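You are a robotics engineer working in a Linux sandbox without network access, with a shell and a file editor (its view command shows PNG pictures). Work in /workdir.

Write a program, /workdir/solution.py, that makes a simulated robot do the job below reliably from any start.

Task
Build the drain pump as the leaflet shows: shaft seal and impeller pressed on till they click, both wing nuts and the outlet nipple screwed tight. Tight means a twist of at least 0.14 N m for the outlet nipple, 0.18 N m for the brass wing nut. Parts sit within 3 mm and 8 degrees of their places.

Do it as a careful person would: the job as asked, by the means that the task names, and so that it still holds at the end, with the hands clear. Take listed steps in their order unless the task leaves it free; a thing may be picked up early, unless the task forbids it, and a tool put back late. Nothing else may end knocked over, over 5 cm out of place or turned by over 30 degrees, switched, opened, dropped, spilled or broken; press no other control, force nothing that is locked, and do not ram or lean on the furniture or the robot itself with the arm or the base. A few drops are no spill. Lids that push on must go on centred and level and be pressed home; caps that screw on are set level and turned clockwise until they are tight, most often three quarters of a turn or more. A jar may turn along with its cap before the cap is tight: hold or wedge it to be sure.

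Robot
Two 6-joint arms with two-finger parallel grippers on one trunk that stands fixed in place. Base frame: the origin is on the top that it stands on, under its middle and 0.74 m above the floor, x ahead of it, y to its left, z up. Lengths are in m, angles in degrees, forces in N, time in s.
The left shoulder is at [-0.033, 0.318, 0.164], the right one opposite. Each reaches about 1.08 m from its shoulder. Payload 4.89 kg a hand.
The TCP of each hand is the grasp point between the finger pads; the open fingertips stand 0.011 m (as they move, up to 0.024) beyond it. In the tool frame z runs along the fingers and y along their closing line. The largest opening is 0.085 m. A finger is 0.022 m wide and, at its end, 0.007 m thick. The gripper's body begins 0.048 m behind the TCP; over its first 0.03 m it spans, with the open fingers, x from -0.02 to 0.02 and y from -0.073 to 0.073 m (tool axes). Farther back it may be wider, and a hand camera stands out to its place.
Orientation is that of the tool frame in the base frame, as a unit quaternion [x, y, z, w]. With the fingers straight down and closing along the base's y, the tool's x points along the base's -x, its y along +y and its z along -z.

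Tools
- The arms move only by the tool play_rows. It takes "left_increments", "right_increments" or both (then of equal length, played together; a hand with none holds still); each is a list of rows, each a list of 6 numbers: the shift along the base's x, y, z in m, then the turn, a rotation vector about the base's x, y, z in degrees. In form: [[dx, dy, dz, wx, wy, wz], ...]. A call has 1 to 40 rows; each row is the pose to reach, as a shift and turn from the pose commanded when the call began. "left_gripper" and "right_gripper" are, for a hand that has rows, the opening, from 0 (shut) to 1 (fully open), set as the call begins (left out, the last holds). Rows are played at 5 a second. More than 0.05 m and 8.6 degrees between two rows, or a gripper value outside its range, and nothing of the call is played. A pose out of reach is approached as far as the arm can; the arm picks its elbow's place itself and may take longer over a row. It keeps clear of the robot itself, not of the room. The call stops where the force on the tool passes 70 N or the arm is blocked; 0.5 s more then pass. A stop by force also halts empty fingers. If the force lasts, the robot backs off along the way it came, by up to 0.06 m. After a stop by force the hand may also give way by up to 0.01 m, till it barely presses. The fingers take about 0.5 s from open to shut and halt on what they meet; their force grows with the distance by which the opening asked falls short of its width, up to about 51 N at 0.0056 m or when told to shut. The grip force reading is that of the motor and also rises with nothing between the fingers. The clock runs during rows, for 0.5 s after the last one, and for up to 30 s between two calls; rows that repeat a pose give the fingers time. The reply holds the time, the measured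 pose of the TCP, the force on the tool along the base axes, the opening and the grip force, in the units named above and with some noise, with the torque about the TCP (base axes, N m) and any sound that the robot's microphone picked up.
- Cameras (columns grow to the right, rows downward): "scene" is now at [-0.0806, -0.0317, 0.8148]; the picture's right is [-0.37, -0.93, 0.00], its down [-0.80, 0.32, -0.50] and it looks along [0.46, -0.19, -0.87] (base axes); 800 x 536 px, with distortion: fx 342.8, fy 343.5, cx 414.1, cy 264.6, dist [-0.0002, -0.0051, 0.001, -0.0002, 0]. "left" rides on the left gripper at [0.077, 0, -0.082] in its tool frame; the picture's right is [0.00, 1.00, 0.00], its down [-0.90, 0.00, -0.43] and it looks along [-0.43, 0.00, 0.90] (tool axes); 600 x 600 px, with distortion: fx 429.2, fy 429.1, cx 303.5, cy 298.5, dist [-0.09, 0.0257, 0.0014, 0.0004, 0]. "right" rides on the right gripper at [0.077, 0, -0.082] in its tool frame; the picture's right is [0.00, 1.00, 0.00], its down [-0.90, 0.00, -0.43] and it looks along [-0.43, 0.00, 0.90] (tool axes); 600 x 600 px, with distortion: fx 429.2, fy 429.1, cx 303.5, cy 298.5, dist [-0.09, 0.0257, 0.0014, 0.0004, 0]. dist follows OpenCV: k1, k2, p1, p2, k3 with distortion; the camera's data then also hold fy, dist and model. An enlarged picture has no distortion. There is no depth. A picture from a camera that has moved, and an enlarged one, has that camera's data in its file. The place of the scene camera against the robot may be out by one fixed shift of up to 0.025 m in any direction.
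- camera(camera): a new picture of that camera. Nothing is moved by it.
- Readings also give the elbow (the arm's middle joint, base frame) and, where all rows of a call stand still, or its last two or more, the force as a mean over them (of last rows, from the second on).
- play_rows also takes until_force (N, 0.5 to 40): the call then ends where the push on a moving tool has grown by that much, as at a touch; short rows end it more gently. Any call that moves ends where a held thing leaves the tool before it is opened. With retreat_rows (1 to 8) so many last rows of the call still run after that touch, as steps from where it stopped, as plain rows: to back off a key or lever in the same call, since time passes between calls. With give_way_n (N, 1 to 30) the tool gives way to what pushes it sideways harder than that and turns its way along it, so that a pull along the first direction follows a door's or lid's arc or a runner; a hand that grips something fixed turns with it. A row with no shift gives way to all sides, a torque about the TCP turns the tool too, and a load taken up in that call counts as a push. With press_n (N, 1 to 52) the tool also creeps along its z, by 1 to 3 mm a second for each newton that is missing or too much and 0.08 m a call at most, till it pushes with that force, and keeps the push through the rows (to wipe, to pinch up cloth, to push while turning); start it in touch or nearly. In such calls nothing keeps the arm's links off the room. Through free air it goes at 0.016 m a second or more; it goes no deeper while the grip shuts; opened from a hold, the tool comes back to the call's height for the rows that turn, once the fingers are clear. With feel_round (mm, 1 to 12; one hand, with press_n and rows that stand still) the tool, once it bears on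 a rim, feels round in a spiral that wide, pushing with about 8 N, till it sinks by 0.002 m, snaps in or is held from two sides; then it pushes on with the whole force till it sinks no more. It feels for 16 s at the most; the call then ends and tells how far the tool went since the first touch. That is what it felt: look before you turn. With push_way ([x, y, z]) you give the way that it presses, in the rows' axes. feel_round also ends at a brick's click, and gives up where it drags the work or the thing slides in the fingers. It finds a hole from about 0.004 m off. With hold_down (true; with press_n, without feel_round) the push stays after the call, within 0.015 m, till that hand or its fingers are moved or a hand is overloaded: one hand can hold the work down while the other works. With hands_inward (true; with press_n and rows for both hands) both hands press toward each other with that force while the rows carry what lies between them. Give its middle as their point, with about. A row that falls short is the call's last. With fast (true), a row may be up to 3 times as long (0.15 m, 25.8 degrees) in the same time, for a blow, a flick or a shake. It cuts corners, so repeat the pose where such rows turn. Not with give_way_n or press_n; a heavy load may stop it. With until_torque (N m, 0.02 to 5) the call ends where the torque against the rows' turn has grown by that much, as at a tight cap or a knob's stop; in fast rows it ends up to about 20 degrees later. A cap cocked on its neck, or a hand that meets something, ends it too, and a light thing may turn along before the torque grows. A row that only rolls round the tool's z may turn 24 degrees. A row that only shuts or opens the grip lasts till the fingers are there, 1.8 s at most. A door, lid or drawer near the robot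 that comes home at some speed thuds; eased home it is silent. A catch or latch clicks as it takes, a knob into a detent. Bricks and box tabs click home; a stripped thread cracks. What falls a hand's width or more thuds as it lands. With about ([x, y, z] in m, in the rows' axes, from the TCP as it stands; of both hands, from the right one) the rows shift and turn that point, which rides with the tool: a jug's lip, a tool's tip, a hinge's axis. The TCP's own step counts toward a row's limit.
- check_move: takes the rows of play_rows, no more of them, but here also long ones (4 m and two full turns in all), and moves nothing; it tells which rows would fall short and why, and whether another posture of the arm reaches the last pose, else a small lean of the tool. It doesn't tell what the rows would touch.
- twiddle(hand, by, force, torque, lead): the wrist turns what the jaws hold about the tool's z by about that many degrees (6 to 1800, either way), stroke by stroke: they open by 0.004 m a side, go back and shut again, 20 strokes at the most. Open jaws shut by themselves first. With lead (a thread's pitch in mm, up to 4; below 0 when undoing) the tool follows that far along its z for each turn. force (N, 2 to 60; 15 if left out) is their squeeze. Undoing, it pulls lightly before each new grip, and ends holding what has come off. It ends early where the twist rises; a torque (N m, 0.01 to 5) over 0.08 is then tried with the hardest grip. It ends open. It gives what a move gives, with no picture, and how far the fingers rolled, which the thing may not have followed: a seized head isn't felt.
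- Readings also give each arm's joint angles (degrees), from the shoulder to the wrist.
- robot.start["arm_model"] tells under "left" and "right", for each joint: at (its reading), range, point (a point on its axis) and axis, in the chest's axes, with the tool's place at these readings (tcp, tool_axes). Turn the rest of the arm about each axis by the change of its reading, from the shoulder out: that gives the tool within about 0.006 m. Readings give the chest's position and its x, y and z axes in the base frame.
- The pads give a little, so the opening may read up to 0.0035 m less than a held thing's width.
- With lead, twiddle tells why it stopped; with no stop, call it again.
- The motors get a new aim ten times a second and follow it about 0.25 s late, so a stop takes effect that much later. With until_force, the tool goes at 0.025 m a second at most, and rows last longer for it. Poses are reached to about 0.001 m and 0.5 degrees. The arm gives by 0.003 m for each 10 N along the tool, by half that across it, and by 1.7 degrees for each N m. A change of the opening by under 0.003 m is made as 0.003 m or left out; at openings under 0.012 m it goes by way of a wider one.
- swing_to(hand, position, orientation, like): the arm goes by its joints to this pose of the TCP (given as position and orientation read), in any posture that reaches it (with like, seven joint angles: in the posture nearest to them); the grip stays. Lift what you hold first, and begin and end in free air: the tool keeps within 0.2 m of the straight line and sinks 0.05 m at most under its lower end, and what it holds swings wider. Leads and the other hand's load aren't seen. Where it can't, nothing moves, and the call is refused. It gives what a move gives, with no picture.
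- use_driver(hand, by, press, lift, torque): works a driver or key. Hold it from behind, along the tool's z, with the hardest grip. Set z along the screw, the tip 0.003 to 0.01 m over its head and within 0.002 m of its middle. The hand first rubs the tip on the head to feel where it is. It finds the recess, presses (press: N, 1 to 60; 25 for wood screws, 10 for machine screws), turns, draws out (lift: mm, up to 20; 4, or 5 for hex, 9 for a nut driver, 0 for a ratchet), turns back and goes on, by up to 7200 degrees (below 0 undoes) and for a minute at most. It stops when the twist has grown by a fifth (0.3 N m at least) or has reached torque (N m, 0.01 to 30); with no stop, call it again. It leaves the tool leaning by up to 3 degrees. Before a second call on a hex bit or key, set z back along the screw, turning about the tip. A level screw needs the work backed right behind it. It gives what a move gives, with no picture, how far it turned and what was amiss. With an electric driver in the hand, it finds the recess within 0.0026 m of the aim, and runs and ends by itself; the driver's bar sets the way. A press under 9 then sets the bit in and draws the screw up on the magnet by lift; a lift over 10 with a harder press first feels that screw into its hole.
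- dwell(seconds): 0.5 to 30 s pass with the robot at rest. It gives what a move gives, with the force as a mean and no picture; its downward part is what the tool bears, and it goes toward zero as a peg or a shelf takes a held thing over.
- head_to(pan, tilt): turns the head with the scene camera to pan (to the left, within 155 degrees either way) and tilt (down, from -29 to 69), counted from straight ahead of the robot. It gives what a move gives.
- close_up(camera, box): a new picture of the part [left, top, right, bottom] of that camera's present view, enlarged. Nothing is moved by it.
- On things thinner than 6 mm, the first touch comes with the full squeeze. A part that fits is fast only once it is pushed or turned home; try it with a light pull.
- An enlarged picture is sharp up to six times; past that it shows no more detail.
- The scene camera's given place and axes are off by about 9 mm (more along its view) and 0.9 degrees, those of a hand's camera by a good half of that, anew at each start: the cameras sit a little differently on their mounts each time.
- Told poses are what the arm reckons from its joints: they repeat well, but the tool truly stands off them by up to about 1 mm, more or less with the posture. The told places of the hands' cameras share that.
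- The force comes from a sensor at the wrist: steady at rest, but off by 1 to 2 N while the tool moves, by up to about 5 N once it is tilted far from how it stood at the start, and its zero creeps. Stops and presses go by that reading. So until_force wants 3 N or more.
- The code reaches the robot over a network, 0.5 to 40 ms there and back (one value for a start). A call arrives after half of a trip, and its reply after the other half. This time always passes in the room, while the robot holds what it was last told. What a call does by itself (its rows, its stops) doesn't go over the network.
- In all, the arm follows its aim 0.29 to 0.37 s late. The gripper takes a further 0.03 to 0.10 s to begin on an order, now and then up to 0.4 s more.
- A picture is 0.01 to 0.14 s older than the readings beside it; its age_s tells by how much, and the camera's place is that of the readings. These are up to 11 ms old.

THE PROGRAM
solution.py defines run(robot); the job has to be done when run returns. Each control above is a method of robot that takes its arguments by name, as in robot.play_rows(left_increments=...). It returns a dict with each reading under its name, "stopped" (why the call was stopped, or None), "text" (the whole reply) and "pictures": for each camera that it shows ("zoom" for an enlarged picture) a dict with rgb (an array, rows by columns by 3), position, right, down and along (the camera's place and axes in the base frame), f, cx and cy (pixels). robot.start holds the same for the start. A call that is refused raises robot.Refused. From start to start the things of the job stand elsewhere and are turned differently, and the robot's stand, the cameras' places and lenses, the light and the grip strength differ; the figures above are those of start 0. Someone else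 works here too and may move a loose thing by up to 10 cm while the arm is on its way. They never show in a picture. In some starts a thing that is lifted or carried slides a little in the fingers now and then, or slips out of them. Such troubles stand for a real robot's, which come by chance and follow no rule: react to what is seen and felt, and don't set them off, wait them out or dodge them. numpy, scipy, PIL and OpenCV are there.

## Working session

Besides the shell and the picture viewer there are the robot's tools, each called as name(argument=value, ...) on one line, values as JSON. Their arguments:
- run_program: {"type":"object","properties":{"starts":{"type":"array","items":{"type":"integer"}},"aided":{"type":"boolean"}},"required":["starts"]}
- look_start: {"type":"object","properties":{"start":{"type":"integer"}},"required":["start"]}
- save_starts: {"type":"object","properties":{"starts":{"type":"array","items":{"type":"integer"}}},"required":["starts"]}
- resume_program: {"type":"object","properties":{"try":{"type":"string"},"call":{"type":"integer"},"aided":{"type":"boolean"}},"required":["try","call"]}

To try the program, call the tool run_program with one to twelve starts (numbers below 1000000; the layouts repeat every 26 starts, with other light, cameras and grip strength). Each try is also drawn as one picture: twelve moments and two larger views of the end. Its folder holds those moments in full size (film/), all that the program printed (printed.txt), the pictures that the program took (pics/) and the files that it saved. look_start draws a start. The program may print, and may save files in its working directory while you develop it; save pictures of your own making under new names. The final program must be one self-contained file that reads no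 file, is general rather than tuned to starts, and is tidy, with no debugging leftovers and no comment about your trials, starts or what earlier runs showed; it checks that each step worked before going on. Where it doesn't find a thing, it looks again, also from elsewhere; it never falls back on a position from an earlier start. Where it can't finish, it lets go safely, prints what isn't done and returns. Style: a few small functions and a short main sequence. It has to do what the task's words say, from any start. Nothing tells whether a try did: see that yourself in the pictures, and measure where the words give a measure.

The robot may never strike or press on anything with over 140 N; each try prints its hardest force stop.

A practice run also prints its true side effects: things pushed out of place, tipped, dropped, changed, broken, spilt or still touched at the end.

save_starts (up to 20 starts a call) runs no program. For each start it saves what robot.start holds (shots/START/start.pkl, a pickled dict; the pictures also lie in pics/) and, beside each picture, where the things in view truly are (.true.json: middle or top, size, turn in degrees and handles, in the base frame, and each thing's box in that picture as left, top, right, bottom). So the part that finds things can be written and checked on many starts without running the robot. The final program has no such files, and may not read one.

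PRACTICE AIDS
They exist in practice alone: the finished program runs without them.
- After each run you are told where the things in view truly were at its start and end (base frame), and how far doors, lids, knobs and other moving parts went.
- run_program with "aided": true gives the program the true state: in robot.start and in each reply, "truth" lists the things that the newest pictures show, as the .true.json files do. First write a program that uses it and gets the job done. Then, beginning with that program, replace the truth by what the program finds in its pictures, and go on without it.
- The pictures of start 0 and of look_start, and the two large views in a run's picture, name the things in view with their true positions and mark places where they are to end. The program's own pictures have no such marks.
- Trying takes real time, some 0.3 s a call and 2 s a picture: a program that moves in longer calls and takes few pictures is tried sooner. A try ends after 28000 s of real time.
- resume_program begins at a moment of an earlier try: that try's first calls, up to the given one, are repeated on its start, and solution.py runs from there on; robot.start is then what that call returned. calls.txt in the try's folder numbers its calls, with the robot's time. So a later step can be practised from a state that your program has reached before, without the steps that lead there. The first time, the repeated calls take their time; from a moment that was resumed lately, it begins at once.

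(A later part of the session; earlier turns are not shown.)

resume_program(try="013_start7", call=3, aided=true)

```text
start 7: the program ran to its end; ended at 35 s after 16 calls; force stops 0; side effects: none; picture: runs/025_start7/film.png
truly, at the start (base frame, m): drain pump motor middle [0.347, -0.416, 0.056], turned 39.0 degrees; sealing ring middle [0.101, -0.072, 0.022], turned -54.0 degrees; pump housing middle [0.517, -0.526, 0.029], turned -18.0 degrees; check ball middle [0.221, -0.182, 0.008], turned 40.0 degrees; shaft seal middle [0.182, 0.022, 0.006], turned -175.0 degrees; impeller middle [0.324, -0.279, 0.007], turned 58.0 degrees; brass wing nut middle [0.473, -0.371, 0.009], turned 158.0 degrees; brass wing nut middle [0.405, -0.65, 0.009], turned 130.0 degrees; outlet nipple middle [0.373, -0.572, 0.02], turned -144.0 degrees; leaflet middle [0.478, -0.132, 0.133], turned -41.0 degrees
truly, at the end (base frame, m): drain pump motor middle [0.269, -0.62, 0.056], turned 100.0 degrees; sealing ring middle [0.101, -0.072, 0.022], turned -54.0 degrees; pump housing middle [0.517, -0.526, 0.029], turned -18.0 degrees; check ball middle [0.221, -0.182, 0.008], turned 40.0 degrees; shaft seal middle [0.182, 0.022, 0.006], turned -175.0 degrees; impeller middle [0.324, -0.279, 0.007], turned 58.0 degrees; brass wing nut middle [0.473, -0.371, 0.009], turned 158.0 degrees; brass wing nut middle [0.405, -0.65, 0.009], turned 130.0 degrees; outlet nipple middle [0.373, -0.572, 0.02], turned -144.0 degrees
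  seen motor_table (347.8 -416.3 0.0 | 39.1 lean 0.0) share 0.91
down      t=18 (348.0 -416.8 88.7 | -140.7 lean 0.1) w=73.3 g=0 F=[0.1 0.  0.2] T=[0.01 0.01 0.  ]  
grip      t=20 (347.5 -416.5 88.5 | -141.0 lean 0.2) w=46.7 g=39 F=[-1.4  1.   0.4] T=[-0.08 -0.13  0.11]  
lift      t=22 (347.1 -416.7 148.2 | -141.0 lean 0.2) w=46.7 g=39 F=[-0.2 -0.2 -9.8] T=[ 0.03  0.02 -0.01]  
  expect (347.3 -416.4 59.7 | 39.1 lean 0.0)
  seen motor_held (347.4 -416.6 60.4 | 39.1 lean 0.1) share 0.85
   truth drain pump motor [0.347, -0.416, 0.115] [0.06, 0.171] 39.0 0
weigh     t=24 (347.1 -416.7 148.1 | -141.0 lean 0.2) w=46.7 g=40 F=[  0.   -0.3 -10. ] T=[ 0.04  0.03 -0.01]  
over      t=28 (270.3 -620.2 148.0 | -80.0 lean 0.2) w=46.7 g=39 F=[ 0.3  0.  -9.3] T=[-0.01  0.07  0.01]  
set       t=32 (269.5 -620.4 88.4 | -80.2 lean 0.5) w=46.7 g=39 F=[-0.1 -0.3 -9.1] T=[0.03 0.01 0.  ] stopped in row 8 (right hand): the force on the tool changed by as much as was asked; the commanded pose now lies on the row's line, as far along as the tool got 
   truth drain pump motor [0.269, -0.62, 0.056] [0.0, 0.111] 100.0 0
```

```bash
cd /workdir && ls && wc -l src/* && cat src/a_geo.py src/b_shapes.py
```

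```text
dev
layouts.py
mont.py
pics
runs
shots
solution.py
src
start0
tools_show.py
v
   75 src/a_geo.py
  120 src/b_shapes.py
  129 src/c_see.py
   47 src/d_kin.py
   74 src/e_arm.py
    1 src/mk.sh
   18 src/x_dbg.py
   79 src/x_exp.py
    7 src/y.py
  550 total
"""Builds the drain pump from its leaflet: seal, impeller, ring, housing, wing nuts, ball, nipple."""
import itertools

import cv2
import numpy as np
from scipy.ndimage import gaussian_filter1d
from scipy.spatial.transform import Rotation

MM = 0.001
UP = np.array([0.0, 0.0, 1.0])
inv = np.linalg.inv
norm = np.linalg.norm


class Trouble(Exception):
    """A step did not go as it should."""


# ---------------------------------------------------------------- poses (4 x 4 matrices)

def frame(shift=(0, 0, 0), turn=(0, 0, 0)):
    """The pose with this shift (m) and this rotation vector (degrees)."""
    pose = np.eye(4)
    pose[:3, :3] = Rotation.from_rotvec(turn, degrees=True).as_matrix()
    pose[:3, 3] = shift
    return pose


def rise(height):
    return frame((0, 0, height))


def spin(degrees):
    return frame(turn=(0, 0, degrees))


def carry(pose, points):
    return points @ pose[:3, :3].T + pose[:3, 3]


def heading(pose):
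    return np.degrees(np.arctan2(pose[1, 0], pose[0, 0]))


def lean(pose):
    return np.degrees(np.arccos(min(pose[2, 2], 1.0)))


def upright(pose):
    return frame(pose[:3, 3], (0, 0, heading(pose)))


def apart(a, b):
    """The distance between two poses, seen from above."""
    return norm(a[:2, 3] - b[:2, 3])


def difference(start, goal):
    """The row (shift and rotation vector in base axes) that leads from one pose to others."""
    turn = Rotation.from_matrix(goal[..., :3, :3] @ start[:3, :3].T).as_rotvec(degrees=True)
    return np.concatenate([goal[..., :3, 3] - start[:3, 3], turn], -1)


def displaced(pose, row):
    moved = frame(turn=row[3:]) @ pose
    moved[:3, 3] = pose[:3, 3] + row[:3]
    return moved


def dot(a, b):
    return (a * b).sum(-1)


DOWN = frame(turn=(180, 0, 0))

# ---------------------------------------------------------------- shapes of the things

def post(r, z0, z1, x=0, y=0):
    return x, y, 0, 0, r, z0, z1


def block(x0, x1, y0, y1, z0, z1):
    return (x0 + x1) / 2, (y0 + y1) / 2, (x1 - x0) / 2, (y1 - y0) / 2, 0, z0, z1


def rim(r, z, x=0, y=0, arc=(0, 360)):
    """Points on a level circle, each with its tangent."""
    count = int(np.clip(2 * r, 16, 48) * (arc[1] - arc[0]) / 360)
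    a = np.radians(np.linspace(*arc, count, endpoint=False))
    return np.c_[x + r * np.cos(a), y + r * np.sin(a), z + 0 * a, -np.sin(a), np.cos(a), 0 * a]


def line(*corners):
    """Points on a chain of straight edges, each with its tangent."""
    parts = []
    for a, b in zip(np.array(corners[:-1], float), np.array(corners[1:], float)):
        points = np.linspace(a, b, int(np.clip(norm(b - a) / 2, 3, 14)) + 2)[1:-1]
        parts.append(np.c_[points, 0 * points + (b - a) / norm(b - a)])
    return np.vstack(parts)


def rectangle(x0, x1, y0, y1, z):
    return line((x0, y0, z), (x1, y0, z), (x1, y1, z), (x0, y1, z), (x0, y0, z))


def hidden(solids, points, eye):
    """Which points have one of the upright solids between them and the eye."""
    way = (eye - points) / norm(eye - points, axis=1, keepdims=True) + 1e-9
    covered, skin = np.zeros(len(points), bool), 0.4 * MM
    for x, y, half_x, half_y, r, z0, z1 in solids:
        offset = points - (x, y, (z0 + z1) / 2)
        half = np.array([half_x + r, half_y + r, (z1 - z0) / 2]) - skin
        ends = np.stack([(-half - offset) / way, (half - offset) / way])
        near, far = np.maximum(ends.min(0).max(1), 0), ends.max(0).min(1)
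        if r:
            flat = dot(way[:, :2], way[:, :2])
            middle = -dot(offset[:, :2], way[:, :2]) / flat
            chord = np.sqrt(np.maximum(middle ** 2 - (dot(offset[:, :2], offset[:, :2]) - (r - skin) ** 2) / flat, 0))
            near, far = np.maximum(near, middle - chord), np.minimum(far, middle + chord)
        covered |= far > near
    return covered


class Shape:
    """Edges, round walls and solids of a thing, given in mm from the middle of its foot."""

    def __init__(self, edges=(), walls=(), solids=()):
        self.edges = np.vstack([np.zeros((0, 6)), *edges]) * [MM, MM, MM, 1, 1, 1]
        self.walls = np.reshape(walls, (-1, 7)) * MM
        self.solids = np.reshape(solids, (-1, 7)) * MM

    def plus(self, other, place):
        """This shape with another one that stands on it, unturned, at a place."""
        x, y, z = place
        both = Shape()
        both.edges = np.vstack([self.edges, other.edges + (x, y, z, 0, 0, 0)])
        both.walls = np.vstack([self.walls, other.walls + (x, y, 0, 0, 0, z, z)])
        both.solids = np.vstack([self.solids, other.solids + (x, y, 0, 0, 0, z, z)])
        return both

    def outline(self, eye):
        """The edge points and tangents that an eye at this place of the shape's frame sees."""
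        edges = [self.edges]
        for x, y, _, _, r, z0, z1 in self.walls:
            bearing = np.arctan2(eye[1] - y, eye[0] - x)
            spread = np.arccos(min(r / np.hypot(eye[0] - x, eye[1] - y), 1))
            for a in (bearing - spread, bearing + spread):
                edges.append([(x + r * np.cos(a), y + r * np.sin(a), z, 0, 0, 1) for z in np.linspace(z0, z1, 10)[1:-1]])
        edges = np.vstack(edges)
        edges = edges[~hidden(self.solids, edges[:, :3], eye)]
        return edges[:, :3], edges[:, 3:]


SIDES = (-1, 1)
STUD, OUTLET = 52.4, -56.5
MOTOR = Shape(
    [rim(2.1, 93.7), rim(23.7, 74.2), rim(11.4, 74.2), rim(23.7, 65.4), rectangle(-70, 70, -55, 55, 6),
     line((32, -22, 49.4), (32, 45, 49.4), (-32, 45, 49.4), (-32, -22, 49.4))]
    + [rim(33.2, z, arc=arc) for z in (59.6, 65.4) for arc in ((20, 160), (200, 340))]
    + [rim(2, 111, s * STUD) for s in SIDES]
    + [rim(11, 65.4, s * STUD, arc=(90 - 90 * s - 90, 90 - 90 * s + 90)) for s in SIDES]
    + [line((s * 32, t * 11, 65.4), (s * STUD, t * 11, 65.4)) for s in SIDES for t in SIDES]
    + [line((s * 21.1, -24, 55.5), (s * 21.1, -52.4, 55.5), (s * 24.2, -52.4, 55.5), (s * 24.2, -24, 55.5))
       for s in SIDES],
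    [post(2.95, 75, 93), post(2.9, 66, 99, -STUD), post(2.9, 66, 99, STUD)],
    [block(-70, 70, -55, 55, 0, 6), block(-32, 32, -22, 45, 6, 49.4), block(-24.2, 24.2, -52.4, -22, 6, 55.5),
     post(25, 49, 60), post(33.2, 59.6, 65.4), block(-62, 62, -11, 11, 59.6, 65.4), post(23.7, 65.4, 74.2),
     post(2.9, 74, 93.7), post(2.9, 65, 111, -STUD), post(2.9, 65, 111, STUD)])
SEAL = Shape([rim(10, 0)] + [rim(r, 12) for r in (10, 7.58, 4.97, 3.46)], [post(10, 0, 12)], [post(10, 0, 12)])
IMPELLER = Shape(
    [rim(21.2, 0), rim(21.2, 2.7), rim(6.55, 13.15)]
    + [line(*carry(spin(a), np.array([(7, s * 1.2, 12.9), (20.9, s * 1.2, 12.9)])))
       for a in range(0, 360, 60) for s in SIDES],
    [], [post(21.2, 0, 2.7), post(6.55, 0, 13.15)])
RING = Shape([rim(29.3, 4), rim(24.3, 4)], [], [])
HOUSING = Shape(
    [rim(29.4, 0), rim(29.4, 31.2), rim(15.1, 57.5), rim(10.85, 57.5),
     rim(12.5, 42, y=OUTLET), rim(9.05, 42, y=OUTLET), rim(16.2, 31.2, y=OUTLET)]
    + [rim(r, z, s * STUD) for r, z in ((8.15, 0), (8.15, 31.2), (3.3, 31.2)) for s in SIDES],
    [post(29.4, 2, 31), post(14.5, 32, 50), post(12.5, 4, 28, y=OUTLET)] + [post(8.15, 2, 31, s * STUD) for s in SIDES],
    [post(29.4, 0, 31.2), post(14.5, 31, 57.5), post(12.5, 0, 42, y=OUTLET), post(16.2, 29, 31.2, y=OUTLET),
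     block(-46, 46, -1, 1, 0, 27.6), block(-10, 10, -47, -23, 2, 22)] + [post(8.15, 0, 31.2, s * STUD) for s in SIDES])
NUT = Shape(
    [rim(7.35, 0), rim(3.47, 10), rim(7.35, 10, arc=(20, 160)), rim(7.35, 10, arc=(200, 340))]
    + [line((s * 6, t * 1.4, 10), (s * 10.2, t * 1.4, 18.1), (s * 14.2, t * 1.4, 18.1)) for s in SIDES for t in SIDES],
    [post(7.35, 0, 10)], [post(7.35, 0, 10), block(-15.5, -8.5, -1.4, 1.4, 6, 17), block(8.5, 15.5, -1.4, 1.4, 6, 17)])
BALL = Shape([rim(8, 8)], [], [post(5.6, 2.4, 13.6)])
NIPPLE = Shape([rim(16.9, 0), rim(16.8, 13.8), rim(8.19, 39.9), rim(5.94, 39.9)],
               [post(17, 0, 13.8), post(9.3, 17, 35)], [post(16.8, 0, 13.8), post(8.5, 13, 39.5)])


class Thing:
    def __init__(self, name, shape, pose):
        self.name, self.shape, self.pose = name, shape, pose
```

```bash
cd /workdir && cat src/c_see.py src/d_kin.py src/e_arm.py
```

```text
# ---------------------------------------------------------------- measuring in pictures

def fingertips(width):
    """How far the fingertips stand beyond the TCP at this opening."""
    return min(np.sqrt(0.0571 ** 2 - (width / 2 - 0.005) ** 2) - 0.032, 0.024)


class View:
    """An undistorted picture; mount is the small error of its camera's told place (a row)."""

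    def __init__(self, picture, mount, tool=None, width=0.0):
        self.rgb, self.f = picture['rgb'], picture['f']
        self.centre = np.array([picture['cx'], picture['cy']])
        axes = np.transpose([picture['right'], picture['down'], picture['along']])
        self.told = frame(picture['position'], Rotation.from_matrix(axes).as_rotvec(degrees=True))
        self.mount, self.tool, self.width = mount, tool, width
        self.tones = np.sqrt(cv2.GaussianBlur(self.rgb.astype(np.float32), (0, 0), 1.0) + 4)

    @property
    def camera(self):
        return self.told @ frame(self.mount[:3], self.mount[3:])

    def project(self, points):
        local = carry(inv(self.camera), points)
        return self.f * local[..., :2] / np.maximum(local[..., 2:], MM) + self.centre

    def shows(self, points):
        """Which points lie in the picture and not behind the fingers."""
        pixels = self.project(points)
        inside = ((pixels > 4) & (pixels < np.array(self.rgb.shape[1::-1]) - 5)).all(1)
        if self.tool is None:
            return inside
        gap, tip = self.width / 2 / MM - 1, fingertips(self.width) / MM + 2
        fingers = [block(-x, x, *sorted((s * gap, s * (gap + thick))), -80, tip - back)
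                   for x, thick, back in ((13, 11, 0), (15, 22, 22), (21, 45, 40)) for s in SIDES]
        to_tool = inv(self.tool)
        return inside & ~hidden(np.array(fingers) * MM, carry(to_tool, points), (to_tool @ self.camera)[:3, 3])

    def outline(self, thing):
        """A thing's visible edge points: in its own frame, as pixels, and their normals in the picture."""
        points, tangents = thing.shape.outline((inv(thing.pose) @ self.camera)[:3, 3])
        shown = self.shows(carry(thing.pose, points))
        points, tangents = points[shown], tangents[shown]
        pixels = self.project(carry(thing.pose, points))
        along = self.project(carry(thing.pose, points + 0.1 * MM * tangents)) - pixels
        return points, pixels, along[:, ::-1] * (1, -1) / (norm(along, axis=1, keepdims=True) + 1e-9)

    def edges_near(self, pixels, normals, reach):
        """For each pixel, how far along its normal the likeliest edge lies, and how strong that is."""
        steps = np.linspace(-reach, reach, 41)
        step, profile = steps[1] - steps[0], 0
        for aside in (-2, 0, 2):
            at = (pixels + aside * normals[:, ::-1] * (1, -1))[:, None] + steps[:, None] * normals[:, None]
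            profile += cv2.remap(self.tones, at.astype(np.float32), None, cv2.INTER_CUBIC,
                                 borderMode=cv2.BORDER_REPLICATE) / 3
        slope = norm(gaussian_filter1d(profile, max(0.7, 0.7 / step), axis=1, order=1, mode='nearest'), axis=2) / step
        peaks = (slope[:, 1:-1] >= slope[:, :-2]) & (slope[:, 1:-1] > slope[:, 2:])
        best = (peaks * np.sqrt(slope[:, 1:-1]) * np.exp(-(steps[1:-1] / reach) ** 2)).argmax(1)
        rows = np.arange(len(best))
        a, b, c = (slope[rows, best + k] for k in range(3))
        between = np.clip(0.5 * (a - c) / np.minimum(a - 2 * b + c, -1e-9), -1, 1)
        return steps[best + 1] + step * between, b * peaks[rows, best]


def edge_equations(view, thing, reach):
    """How far (m) the picture's edges lie from the model's, and how that changes with its pose and the mount."""
    points, pixels, normals = view.outline(thing)
    if len(points) < 8:
        return np.zeros(0), np.zeros((0, 12)), np.zeros(0), 1.0
    camera, world = view.camera, carry(thing.pose, points)
    local = carry(inv(camera), world)
    pixel = local[:, 2].mean() / view.f
    offsets, strength = view.edges_near(pixels, normals, max(reach / pixel, 2.5))
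    across = np.c_[normals, -dot(normals, local[:, :2]) / local[:, 2]] * (local[:, 2].mean() / local[:, 2:])
    in_base = across @ camera[:3, :3].T
    slopes = np.c_[in_base, np.radians(np.cross(world - thing.pose[:3, 3], in_base)),
                   -across, -np.radians(np.cross(local, across))]
    return offsets * pixel, slopes, np.clip(strength / 0.4, 0, 1) * (strength > 0.08), pixel


STANDING = (0.02, 0.02, 0, 0, 0, 20)
FIXED = (0,) * 6


def fit(views, thing, reaches, freedom=STANDING, mount_freedom=FIXED):
    """Moves a thing (and the views' mount) till its edges match the pictures; gives the share that do."""
    spread, moved, share = np.r_[freedom, mount_freedom], np.zeros(12), 0.0
    for reach in np.array(reaches) * MM:
        equations = [edge_equations(view, thing, reach) for view in views]
        gaps, slopes, weights = (np.concatenate(part) for part in list(zip(*equations))[:3])
        if len(gaps) == 0:
            return 0.0
        scale = max(reach / 3, 0.8 * max(e[3] for e in equations))
        slopes, step = slopes * spread, np.zeros(12)
        for _ in range(10):
            trust = (weights / (1 + ((gaps - slopes @ step) / scale) ** 2)) ** 2 / (3 * scale) ** 2
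            step = np.linalg.solve(slopes.T * trust @ slopes + np.eye(12), slopes.T * trust @ gaps - moved)
        moved += step
        thing.pose = displaced(thing.pose, (step * spread)[:6])
        views[0].mount += (step * spread)[6:]
        share = np.mean(weights * (abs(gaps - slopes @ step) < 1.5 * scale))
    return share


def directions(tones, blur):
    """The edge direction at each pixel as a doubled angle, of length up to 1."""
    tones = cv2.GaussianBlur(tones, (0, 0), blur)
    slope = cv2.Sobel(tones, cv2.CV_32F, 1, 0) + 1j * cv2.Sobel(tones, cv2.CV_32F, 0, 1)
    return (slope ** 2).sum(2) / ((abs(slope) ** 2).sum(2) + 4 / blur ** 2)


def slide(view, thing, reach, turns=(0,)):
    """Shifts a thing over the table, by up to reach, and turns it to where its outline fits the picture best."""
    field, start, best = directions(view.tones, 2.0), thing.pose, -1.0
    grid = np.arange(-reach, reach, 2.5 * norm(start[:3, 3] - view.camera[:3, 3]) / view.f)
    shifts = np.array(list(itertools.product(grid, grid, [0])))
    middle = start[:3, 3] + UP * thing.shape.edges[:, 2].mean()
    moves = view.project(middle + shifts) - view.project(middle)
    for turn in turns:
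        trial = Thing(thing.name, thing.shape, start @ spin(turn))
        _, pixels, normals = view.outline(trial)
        if len(pixels) < 8:
            continue
        at = np.clip(pixels[::2] + moves[:, None] + 0.5, 0, np.array(field.shape[::-1]) - 1).astype(int)
        scores = (field[at[..., 1], at[..., 0]] @ (normals[::2] @ (1, -1j)) ** 2).real / at.shape[1]
        if scores.max() > best:
            best, thing.pose = scores.max(), frame(shifts[scores.argmax()]) @ trial.pose
    return best

# ---------------------------------------------------------------- the arms' geometry

UPPER, FORE, OFFSET, WRIST, FLANGE = 0.425, 0.392, 0.134, 0.1, 0.242
LIMITS = np.array([[-168, 168], [-92, 109], [12, 162], [-63, 270], [-167, 167], [-173, 173]])
HANDED = {'left': -1.0, 'right': 1.0}
SHOULDER = {'left': np.array([0.06, 0.42, 0.164]), 'right': np.array([0.06, -0.42, 0.164])}
CAMERA = np.array([0.077, 0, -0.082])
SIGHT = np.array([-0.43, 0, 0.903])
OPEN = 0.085


def links(hand, joints):
    """For rows of joint angles: the directions and joints of the arm, and the tool's pose."""
    q, s = np.radians(np.atleast_2d(joints)).T[:, :, None], HANDED[hand]
    out = np.c_[np.cos(q[0]), s * np.sin(q[0]), 0 * q[0]]
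    side, pitch = s * np.cross(UP, out), q[1] + q[2] - q[3]
    upper, fore, link, ahead = (np.sin(a) * out + np.cos(a) * UP
                                for a in (q[1], q[1] + q[2], pitch + np.pi / 2, pitch + np.pi))
    z = np.cos(q[4]) * side + np.sin(q[4]) * ahead
    x = np.cos(q[5]) * link + s * np.sin(q[5]) * np.cross(z, link)
    elbow = SHOULDER[hand] + UPPER * upper
    wrist = elbow + FORE * fore
    tool = np.tile(np.eye(4), (len(z), 1, 1))
    tool[:, :3] = np.stack([-x, -np.cross(z, x), z, wrist + OFFSET * side + WRIST * link + FLANGE * z], 2)
    return side, upper, link, elbow, wrist, tool


def joints_for(hand, tools):
    """The joint angles, elbow up and ahead, for tool poses; NaN where there are none."""
    tools, s = np.reshape(tools, (-1, 4, 4)), HANDED[hand]
    x, z = tools[:, :3, 0], tools[:, :3, 2]
    centre = tools[:, :3, 3] - FLANGE * z - SHOULDER[hand]
    with np.errstate(invalid='ignore'):
        turn = np.arctan2(centre[:, 1], centre[:, 0]) - s * np.arcsin(OFFSET / norm(centre[:, :2], axis=1))
        out = np.c_[np.cos(turn), np.sin(turn), 0 * turn]
        bend = np.arccos(dot(z, s * np.cross(UP, out)))
        pitch = np.arctan2(-dot(z, out), -z[:, 2])
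        link = np.cos(pitch)[:, None] * out - np.sin(pitch)[:, None] * UP
        ahead, above = dot(centre - WRIST * link, out), (centre - WRIST * link)[:, 2]
        elbow = np.arccos((ahead ** 2 + above ** 2 - UPPER ** 2 - FORE ** 2) / (2 * UPPER * FORE))
    shoulder = np.arctan2(ahead, above) - np.arctan2(FORE * np.sin(elbow), UPPER + FORE * np.cos(elbow))
    roll = np.arctan2(-s * dot(x, np.cross(z, link)), -dot(x, link))
    joints = np.degrees(np.c_[s * turn, shoulder, elbow, shoulder + elbow - pitch, bend, roll])
    joints[:, 0] = (joints[:, 0] + 180) % 360 - 180
    joints[~((joints > LIMITS[:, 0]) & (joints < LIMITS[:, 1])).all(1)] = np.nan
    return joints

# ---------------------------------------------------------------- driving an arm

class Arm:
    def __init__(self, robot, hand):
        self.robot, self.hand, self.reply = robot, hand, robot.start
        self.mount = np.zeros(6)

    def reading(self, name):
        return np.array(self.reply[f'{self.hand}_{name}'])

    @property
    def pose(self):
        return frame(self.reading('position'), Rotation.from_quat(self.reading('orientation')).as_rotvec(degrees=True))

    @property
    def joints(self):
        return np.delete(self.reading('joint angles'), 2)

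    @property
    def width(self):
        return float(self.reading('width'))

    def play(self, rows, width=None, **options):
        """Plays rows; tells why they were stopped, if they were."""
        options[f'{self.hand}_increments'] = np.asarray(rows, float).tolist()
        if width is not None:
            options[f'{self.hand}_gripper'] = float(np.clip(width / OPEN, 0, 1))
        self.reply = self.robot.play_rows(**options)
        return self.reply['stopped']

    def grip(self, width):
        self.play(np.zeros((3, 6)), width)

    def shift(self, row, step=0.02, **options):
        """Goes straight by a shift and turn, in rows of the given length."""
        count = min(int(max(norm(row[:3]) / step, norm(row[3:]) / 7)) + 1, 39)
        return self.play(np.minimum(np.arange(1, count + 2) / count, 1)[:, None] * row, **options)

    def lift(self, height, step=0.02, **options):
        return self.shift(np.array([0, 0, height, 0, 0, 0]), step, **options)

    def line(self, goal, step=0.02, **options):
        return self.shift(difference(self.pose, goal), step, **options)

    def settle(self, goal, step=0.02):
        """Comes down exactly on a pose: the arm heeds only steps of some length."""
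        if self.line(rise(4 * MM) @ goal, step) or self.line(goal):
            raise Trouble(f'the {self.hand} hand met something')

    def follow(self, path, width=None):
        """Goes through rows of joint angles that lie close together."""
        tools = links(self.hand, path)[-1]
        steps = np.array([difference(a, b) for a, b in zip(tools, tools[1:])])
        effort = np.r_[0, np.cumsum(np.max([norm(steps[:, :3], axis=1) / 0.038, norm(steps[:, 3:], axis=1) / 7,
                                            abs(np.diff(path, axis=0))[:, :3].max(1) / 5], 0))]
        marks = np.linspace(0, effort[-1], int(effort[-1]) + 2)[1:]
        rows = tools[np.r_[np.searchsorted(effort, marks[:-1]), -1, -1]]
        for chunk in np.array_split(rows, len(rows) // 24 + 1):
            if self.play(difference(self.pose, chunk), width):
                raise Trouble(f'the {self.hand} arm was stopped on its way')

    def look(self, point=None, radius=None):
        """A view from the hand's camera, enlarged to a radius round a point if one is given."""
        box = np.array([0, 0, 600, 600])
        if point is not None:
            offset = carry(inv(self.pose), point) - CAMERA
            depth = offset @ SIGHT
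            pixel = 300 + 429 * np.array([offset[1], offset @ np.cross(SIGHT, (0, 1, 0))]) / depth
            half = np.clip(429 * radius / depth, 55, 300)
            middle = np.clip(pixel, half, 600 - half)
            box = np.r_[middle - half, middle + half]
        picture = self.robot.close_up(camera=self.hand, box=[int(b) for b in box])['pictures']['zoom']
        return View(picture, self.mount, self.pose, self.width)
```

```bash
cd /workdir && cat src/x_dbg.py src/x_exp.py src/mk.sh; cat dev/t3.py
```

```text
import pickle
LOG=[]
def overlay(view,*things,name=None):
    im=np.clip((view.rgb/255.)**0.7*255,0,255).astype(np.uint8).copy()
    for t in things:
        for u in view.outline(t)[1]: cv2.circle(im,(int(u[0]*8),int(u[1]*8)),8,(255,0,255),-1,cv2.LINE_AA,3)
    if name: cv2.imwrite(name+'.jpg',im[...,::-1])
    return im
def P(pose): return '(%.1f %.1f %.1f | %.1f lean %.1f)'%(*(pose[:3,3]*1000),heading(pose),min(lean(pose),180-lean(pose)))

class Spy:
    def __init__(s,r): s.r=r; s.start=r.start; s.Refused=r.Refused; s.truth=r.start.get('truth',[]); s.n=0
    def __getattr__(s,k):
        def f(**a):
            o=getattr(s.r,k)(**a); s.n+=1
            if o.get('pictures') and 'truth' in o: s.truth=o['truth']
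            return o
        return f
SH={'motor':MOTOR,'shaft seal':SEAL,'impeller':IMPELLER,'ring':RING,'housing':HOUSING,'nut':NUT,'ball':BALL,'nipple':NIPPLE}
def true(arm,name,k=0):
    t=[t for t in arm.robot.truth if t['name'].endswith(name)][k]
    pose=frame((t['centre'][0],t['centre'][1],t['foot_top_z'][0]),(0,0,t['yaw']))
    if name=='housing': pose=pose@frame((0,0.0215,0))
    return Thing(name,SH[name],pose)
def tell(arm,name):
    for t in arm.robot.truth:
        if t['name'].endswith(name): print('   truth',t['name'],t['centre'],t['foot_top_z'],t['yaw'],t['tilt'])
def say(arm,tag):
    r=arm.reply; s=r['text']; i=s.lower().find('sound')
    print('%-9s t=%.0f %s w=%.1f g=%.0f F=%s T=%s %s %s'%(tag,r['clock'],P(arm.pose),arm.width*1000,arm.reading('grip_force'),arm.reading('wrist_force'),arm.reading('ft_torque'),r['stopped'] or '',s[i:i+90].split('\n')[0] if i>=0 else ''))
def goto(arm,goal,width=None,z=0.2):
    def lifted(p,zz):
        o=p.copy(); o[2,3]=max(zz,p[2,3]); return o
    q=[arm.joints]
    if apart(arm.pose,goal)>0.02 or z!=0.2:
        for p in (lifted(arm.pose,z),lifted(goal,z)): q.append(joints_for(arm.hand,p)[0])
    q.append(joints_for(arm.hand,goal)[0]); q=[a for a in q if np.isfinite(a).all()] if np.isfinite(q[-1]).all() else 1/0
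    arm.follow(np.vstack([np.linspace(a,b,int(abs(b-a).max()*2)+2) for a,b in zip(q,q[1:])]),width)
def with_roll(arm,pos,roll,turns=None):
    best=None
    for a in (turns if turns is not None else range(0,360,5)):
        p=pos@spin(a)@DOWN; q=joints_for(arm.hand,p)[0]
        if np.isfinite(q).all() and (best is None or abs(q[5]-roll)<best[0]): best=(abs(q[5]-roll),p)
    return best[1]
def centred(tool,point,dist):
    o=tool.copy(); o[:3,3]=point-tool[:3,:3]@(CAMERA+SIGHT*dist); return o
def calibrate(arm,thing):
    mid=thing.pose[:3,3]+UP*0.06; views=[]
    for roll,dist in ((-150,0.26),(-60,0.2),(30,0.26),(120,0.2)):
        goto(arm,centred(with_roll(arm,thing.pose,roll),mid,dist),OPEN,z=0.15)
        views.append(arm.look(mid,0.1))
    pts=[]
    for v in views:
        t=Thing('m',thing.shape,thing.pose); s=slide(v,t,0.016); fit([v],t,(3,2,2)); pts.append(v.project(carry(t.pose,thing.shape.edges[::8,:3])))
    from scipy.optimize import least_squares
    def res(x):
        arm.mount[:]=x[:6]; pose=displaced(thing.pose,np.r_[x[6:8],0,0,0,x[8]])
        return np.r_[np.concatenate([(v.project(carry(pose,thing.shape.edges[::8,:3]))-p).ravel()/20 for v,p in zip(views,pts)]),x[:3]/.006,x[3:6]/.6]
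    x=least_squares(res,np.zeros(9),x_scale=[.001]*3+[.3]*3+[.001,.001,1]).x; res(x); thing.pose=displaced(thing.pose,np.r_[x[6:8],0,0,0,x[8]])
    print('coarse',x.round(4))
    s=fit(views,thing,(4,3,2,1.5,1,1,.7,.5,.5),STANDING,(.01,.01,.01,1,1,1)); print('mount',arm.mount.round(4),s,P(thing.pose))
    overlay(views[1],thing,name='cal')
    return views
def measure(arm,thing,radius,tag,z=0.01,freedom=STANDING,turns=(0,),reach=0.004):
    v=arm.look(thing.pose[:3,3]+UP*z,radius)
    if reach: slide(v,thing,reach,turns)
    s=fit([v],thing,(1.5,1,1,.7,.5,.4),freedom); print('  seen',tag,P(thing.pose),'share %.2f'%s); overlay(v,thing,name=tag); return v
def pick(arm,name,tipz,width,turns=None,roll=0,k=0,squeeze=None,radius=0.03,thing=None):
    t=thing or true(arm,name,k)
    for _ in range(2):
        g=with_roll(arm,t.pose@rise(tipz+fingertips(width)),roll,turns)
        goto(arm,rise(0.07)@g,min(width+0.025,OPEN)); arm.look()
        c=[true(arm,name,j) for j in range(sum(x['name'].endswith(name) for x in arm.robot.truth))]
        t2=min(c,key=lambda a:apart(a.pose,t.pose))
        if apart(t2.pose,t.pose)<0.01: break
        t=t2; print('moved')
    measure(arm,t,radius,name.split()[-1]+'_table')
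    g=with_roll(arm,t.pose@rise(tipz+fingertips(width)),arm.joints[5],turns)
    arm.line(rise(0.015)@g); arm.settle(g,0.005); say(arm,'down')
    arm.grip(0 if squeeze is None else width-squeeze); say(arm,'grip')
    held=inv(arm.pose)@t.pose; held[1,3]=0
    arm.lift(0.06,0.01); say(arm,'lift')
    t.pose=arm.pose@held; print('  expect',P(t.pose))
    measure(arm,t,radius,name.split()[-1]+'_held',freedom=(.003,.003,.002,3,3,5),reach=0.002); tell(arm,name)
    return t,inv(arm.pose)@t.pose

def begin(robot):
    robot=Spy(robot); R,L=Arm(robot,'right'),Arm(robot,'left')
    R.mount[:]=[-0.0037,0.00547,-0.01169,-0.74963,-0.07322,-0.05988]
    return R,L,Thing('motor',MOTOR,frame((.3478,-.4162,0),(0,0,39.1)))
def at(motor,held,z,roll=0,turns=None,xy=(0,0)):
    return min((motor.pose@frame((*xy,z))@spin(a)@inv(held) for a in (turns or range(0,360,5))),key=lambda p:abs(np.nan_to_num(joints_for('right',p)[0,5],nan=999)-roll))
def snap(arm,point,r,name,*things): overlay(arm.look(point,r),*things,name=name)
def push(R,force,n=8,**k):
    R.play(np.zeros((n,6)),press_n=force,**k); say(R,'press%d'%force)
def extra(R):
    s=R.reply['text']; print('     TEXT',[l for l in s.split('\n') if not l.startswith(('left','right_','chest','head','clock','right joints'))])
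cd /workdir/src; cat a_geo.py b_shapes.py c_see.py d_kin.py e_arm.py x_dbg.py x_exp.py $1 > ../solution.py
from kin import *
import pickle,re,collections
from scipy.optimize import least_squares
D=pickle.load(open('../runs/006_start0/probe.pkl','rb'))
A=lambda *v:np.array(v,float)
P0=dict(foot=.075,base=.06,sh=.06,sh0=.038,sh1=.158,upper=.05,elbow=.055,el0=.027,el1=.147,fore=.038,w1=.04,w10=-.013,w2=.04,w20=-.02,w3=.04,palm=.04,palmz=-.1,
 kn=.02,kny=.05,knw=0.0,knz=-.06,f=.011,fy=.012,fy2=.004,fz=.005,cam=.015,camx=.082,camz=-.095,pole=.015,px0=0.,px1=-.14,br=.01,bx1=.045,bz=.105,mf=.045,mz=.05,m=.03,mm=0.005,ms=0.03)
def caps2(h,q,w,P):
    f=frames(h,q); S=SH[h]+0*f['side']; sd=f['side']; R=f['R']; p=f['p']
    T=lambda x,y,z:p+R[:,:,0]*x+R[:,:,1]*np.reshape(y,(-1,1))+R[:,:,2]*z
    w2=f['w1']+OFFSET*sd; z=R[:,:,2]; ky=P['kny']+P['knw']*(w-0.085)*10
    return {'foot':(S-0.164*UP,S-0.15*UP,P['foot']),'base':(S-0.10*UP,S+0.02*UP,P['base']),
       'shoulder':(S+P['sh0']*sd,S+P['sh1']*sd,P['sh']),'upper':(S+0.138*sd,S+0.138*sd+0.4*f['up'],P['upper']),
       'elbow':(f['elbow']+P['el0']*sd,f['elbow']+P['el1']*sd,P['elbow']),'fore':(f['elbow']+0.007*sd+0.01*f['fore'],f['w1']+0.007*sd,P['fore']),
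       'w1':(f['w1']+P['w10']*sd,f['w1']+0.127*sd,P['w1']),'w2':(w2+P['w20']*f['link'],f['w3'],P['w2']),'w3':(f['w3']-0.02*z,f['w3']+0.06*z,P['w3']),
       'palm':(T(0,0,-0.15),T(0,0,P['palmz']),P['palm']),'knuckle':(T(0,-ky,P['knz']),T(0,ky,P['knz']),P['kn']),
       'f1':(T(0,w/2+P['fy'],-0.05),T(0,w/2+P['fy2'],P['fz']),P['f']),'f2':(T(0,-w/2-P['fy'],-0.05),T(0,-w/2-P['fy2'],P['fz']),P['f']),
       'cam':(T(0.04,0,-0.12),T(P['camx'],0,P['camz']),P['cam'])}
order=['foot','base','shoulder','upper','elbow','fore','w1','w2','w3','palm','knuckle','f1','f2','cam']
def clear(h,Q,other,w,P):
    MAST={'pole':(A(P['px0'],0,0.1),A(P['px1'],0,0.8),P['pole']),'bracket':(A(-0.1,0,P['bz']),A(P['bx1'],0,P['bz']),P['br']),'mfoot':(A(0,0,0),A(0,0,P['mz']),P['mf'])}
    C=caps2(h,Q,w,P); o='left' if h=='right' else 'right'; O=caps2(o,other,0.085+0*w,P); out={}
    for i,a in enumerate(order):
        for j,b in enumerate(order):
            if i>=6 and j<=3: out[a,b]=segdist(C[a][0],C[a][1],C[b][0],C[b][1])-C[a][2]-C[b][2]-P['ms']
            if i>=5 and j<6: out[a,'o_'+b]=segdist(C[a][0],C[a][1],O[b][0],O[b][1])-C[a][2]-O[b][2]-P['m']
        if i>=3:
            for b,m in MAST.items(): out[a,b]=segdist(C[a][0],C[a][1],m[0],m[1])-C[a][2]-m[2]-P['mm']
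    return out
S={h:[] for h in SIDE}
for d in D:
    m=re.search(r'\(row (\d+): ([^;]*);',d['text'])
    if m and 'meet' in m.group(2):
        k=int(m.group(1))-1
        if k>7: S[d['h']].append(((d['Q'][k]+d['Q'][k-1])/2,d['other'],d['width']))
S={h:[np.array(x) for x in zip(*v)] for h,v in S.items()}
keys=list(P0); x0=np.array([P0[k] for k in keys])
def res(x,full=False):
    P=dict(zip(keys,x)); R=[];W=[]
    for h in S:
        cl=clear(h,*S[h],P); M=np.array(list(cl.values())); R.append(M.min(0)); W+=[list(cl)[i] for i in M.argmin(0)]
    R=np.concatenate(R)
    return (R,W) if full else np.r_[R/0.003,(x-x0)/0.008]
s=least_squares(res,x0,loss='soft_l1',x_scale=0.01,max_nfev=40)
print({k:round(float(v),4) for k,v in zip(keys,s.x)})
R,W=res(s.x,True); F=collections.defaultdict(list)
for r,w in zip(R,W): F[w].append(r)
for k,v in sorted(F.items(),key=lambda kv:-len(kv[1])): print(k,len(v),(np.percentile(v,[0,10,50,90,100])*1000).round())
```

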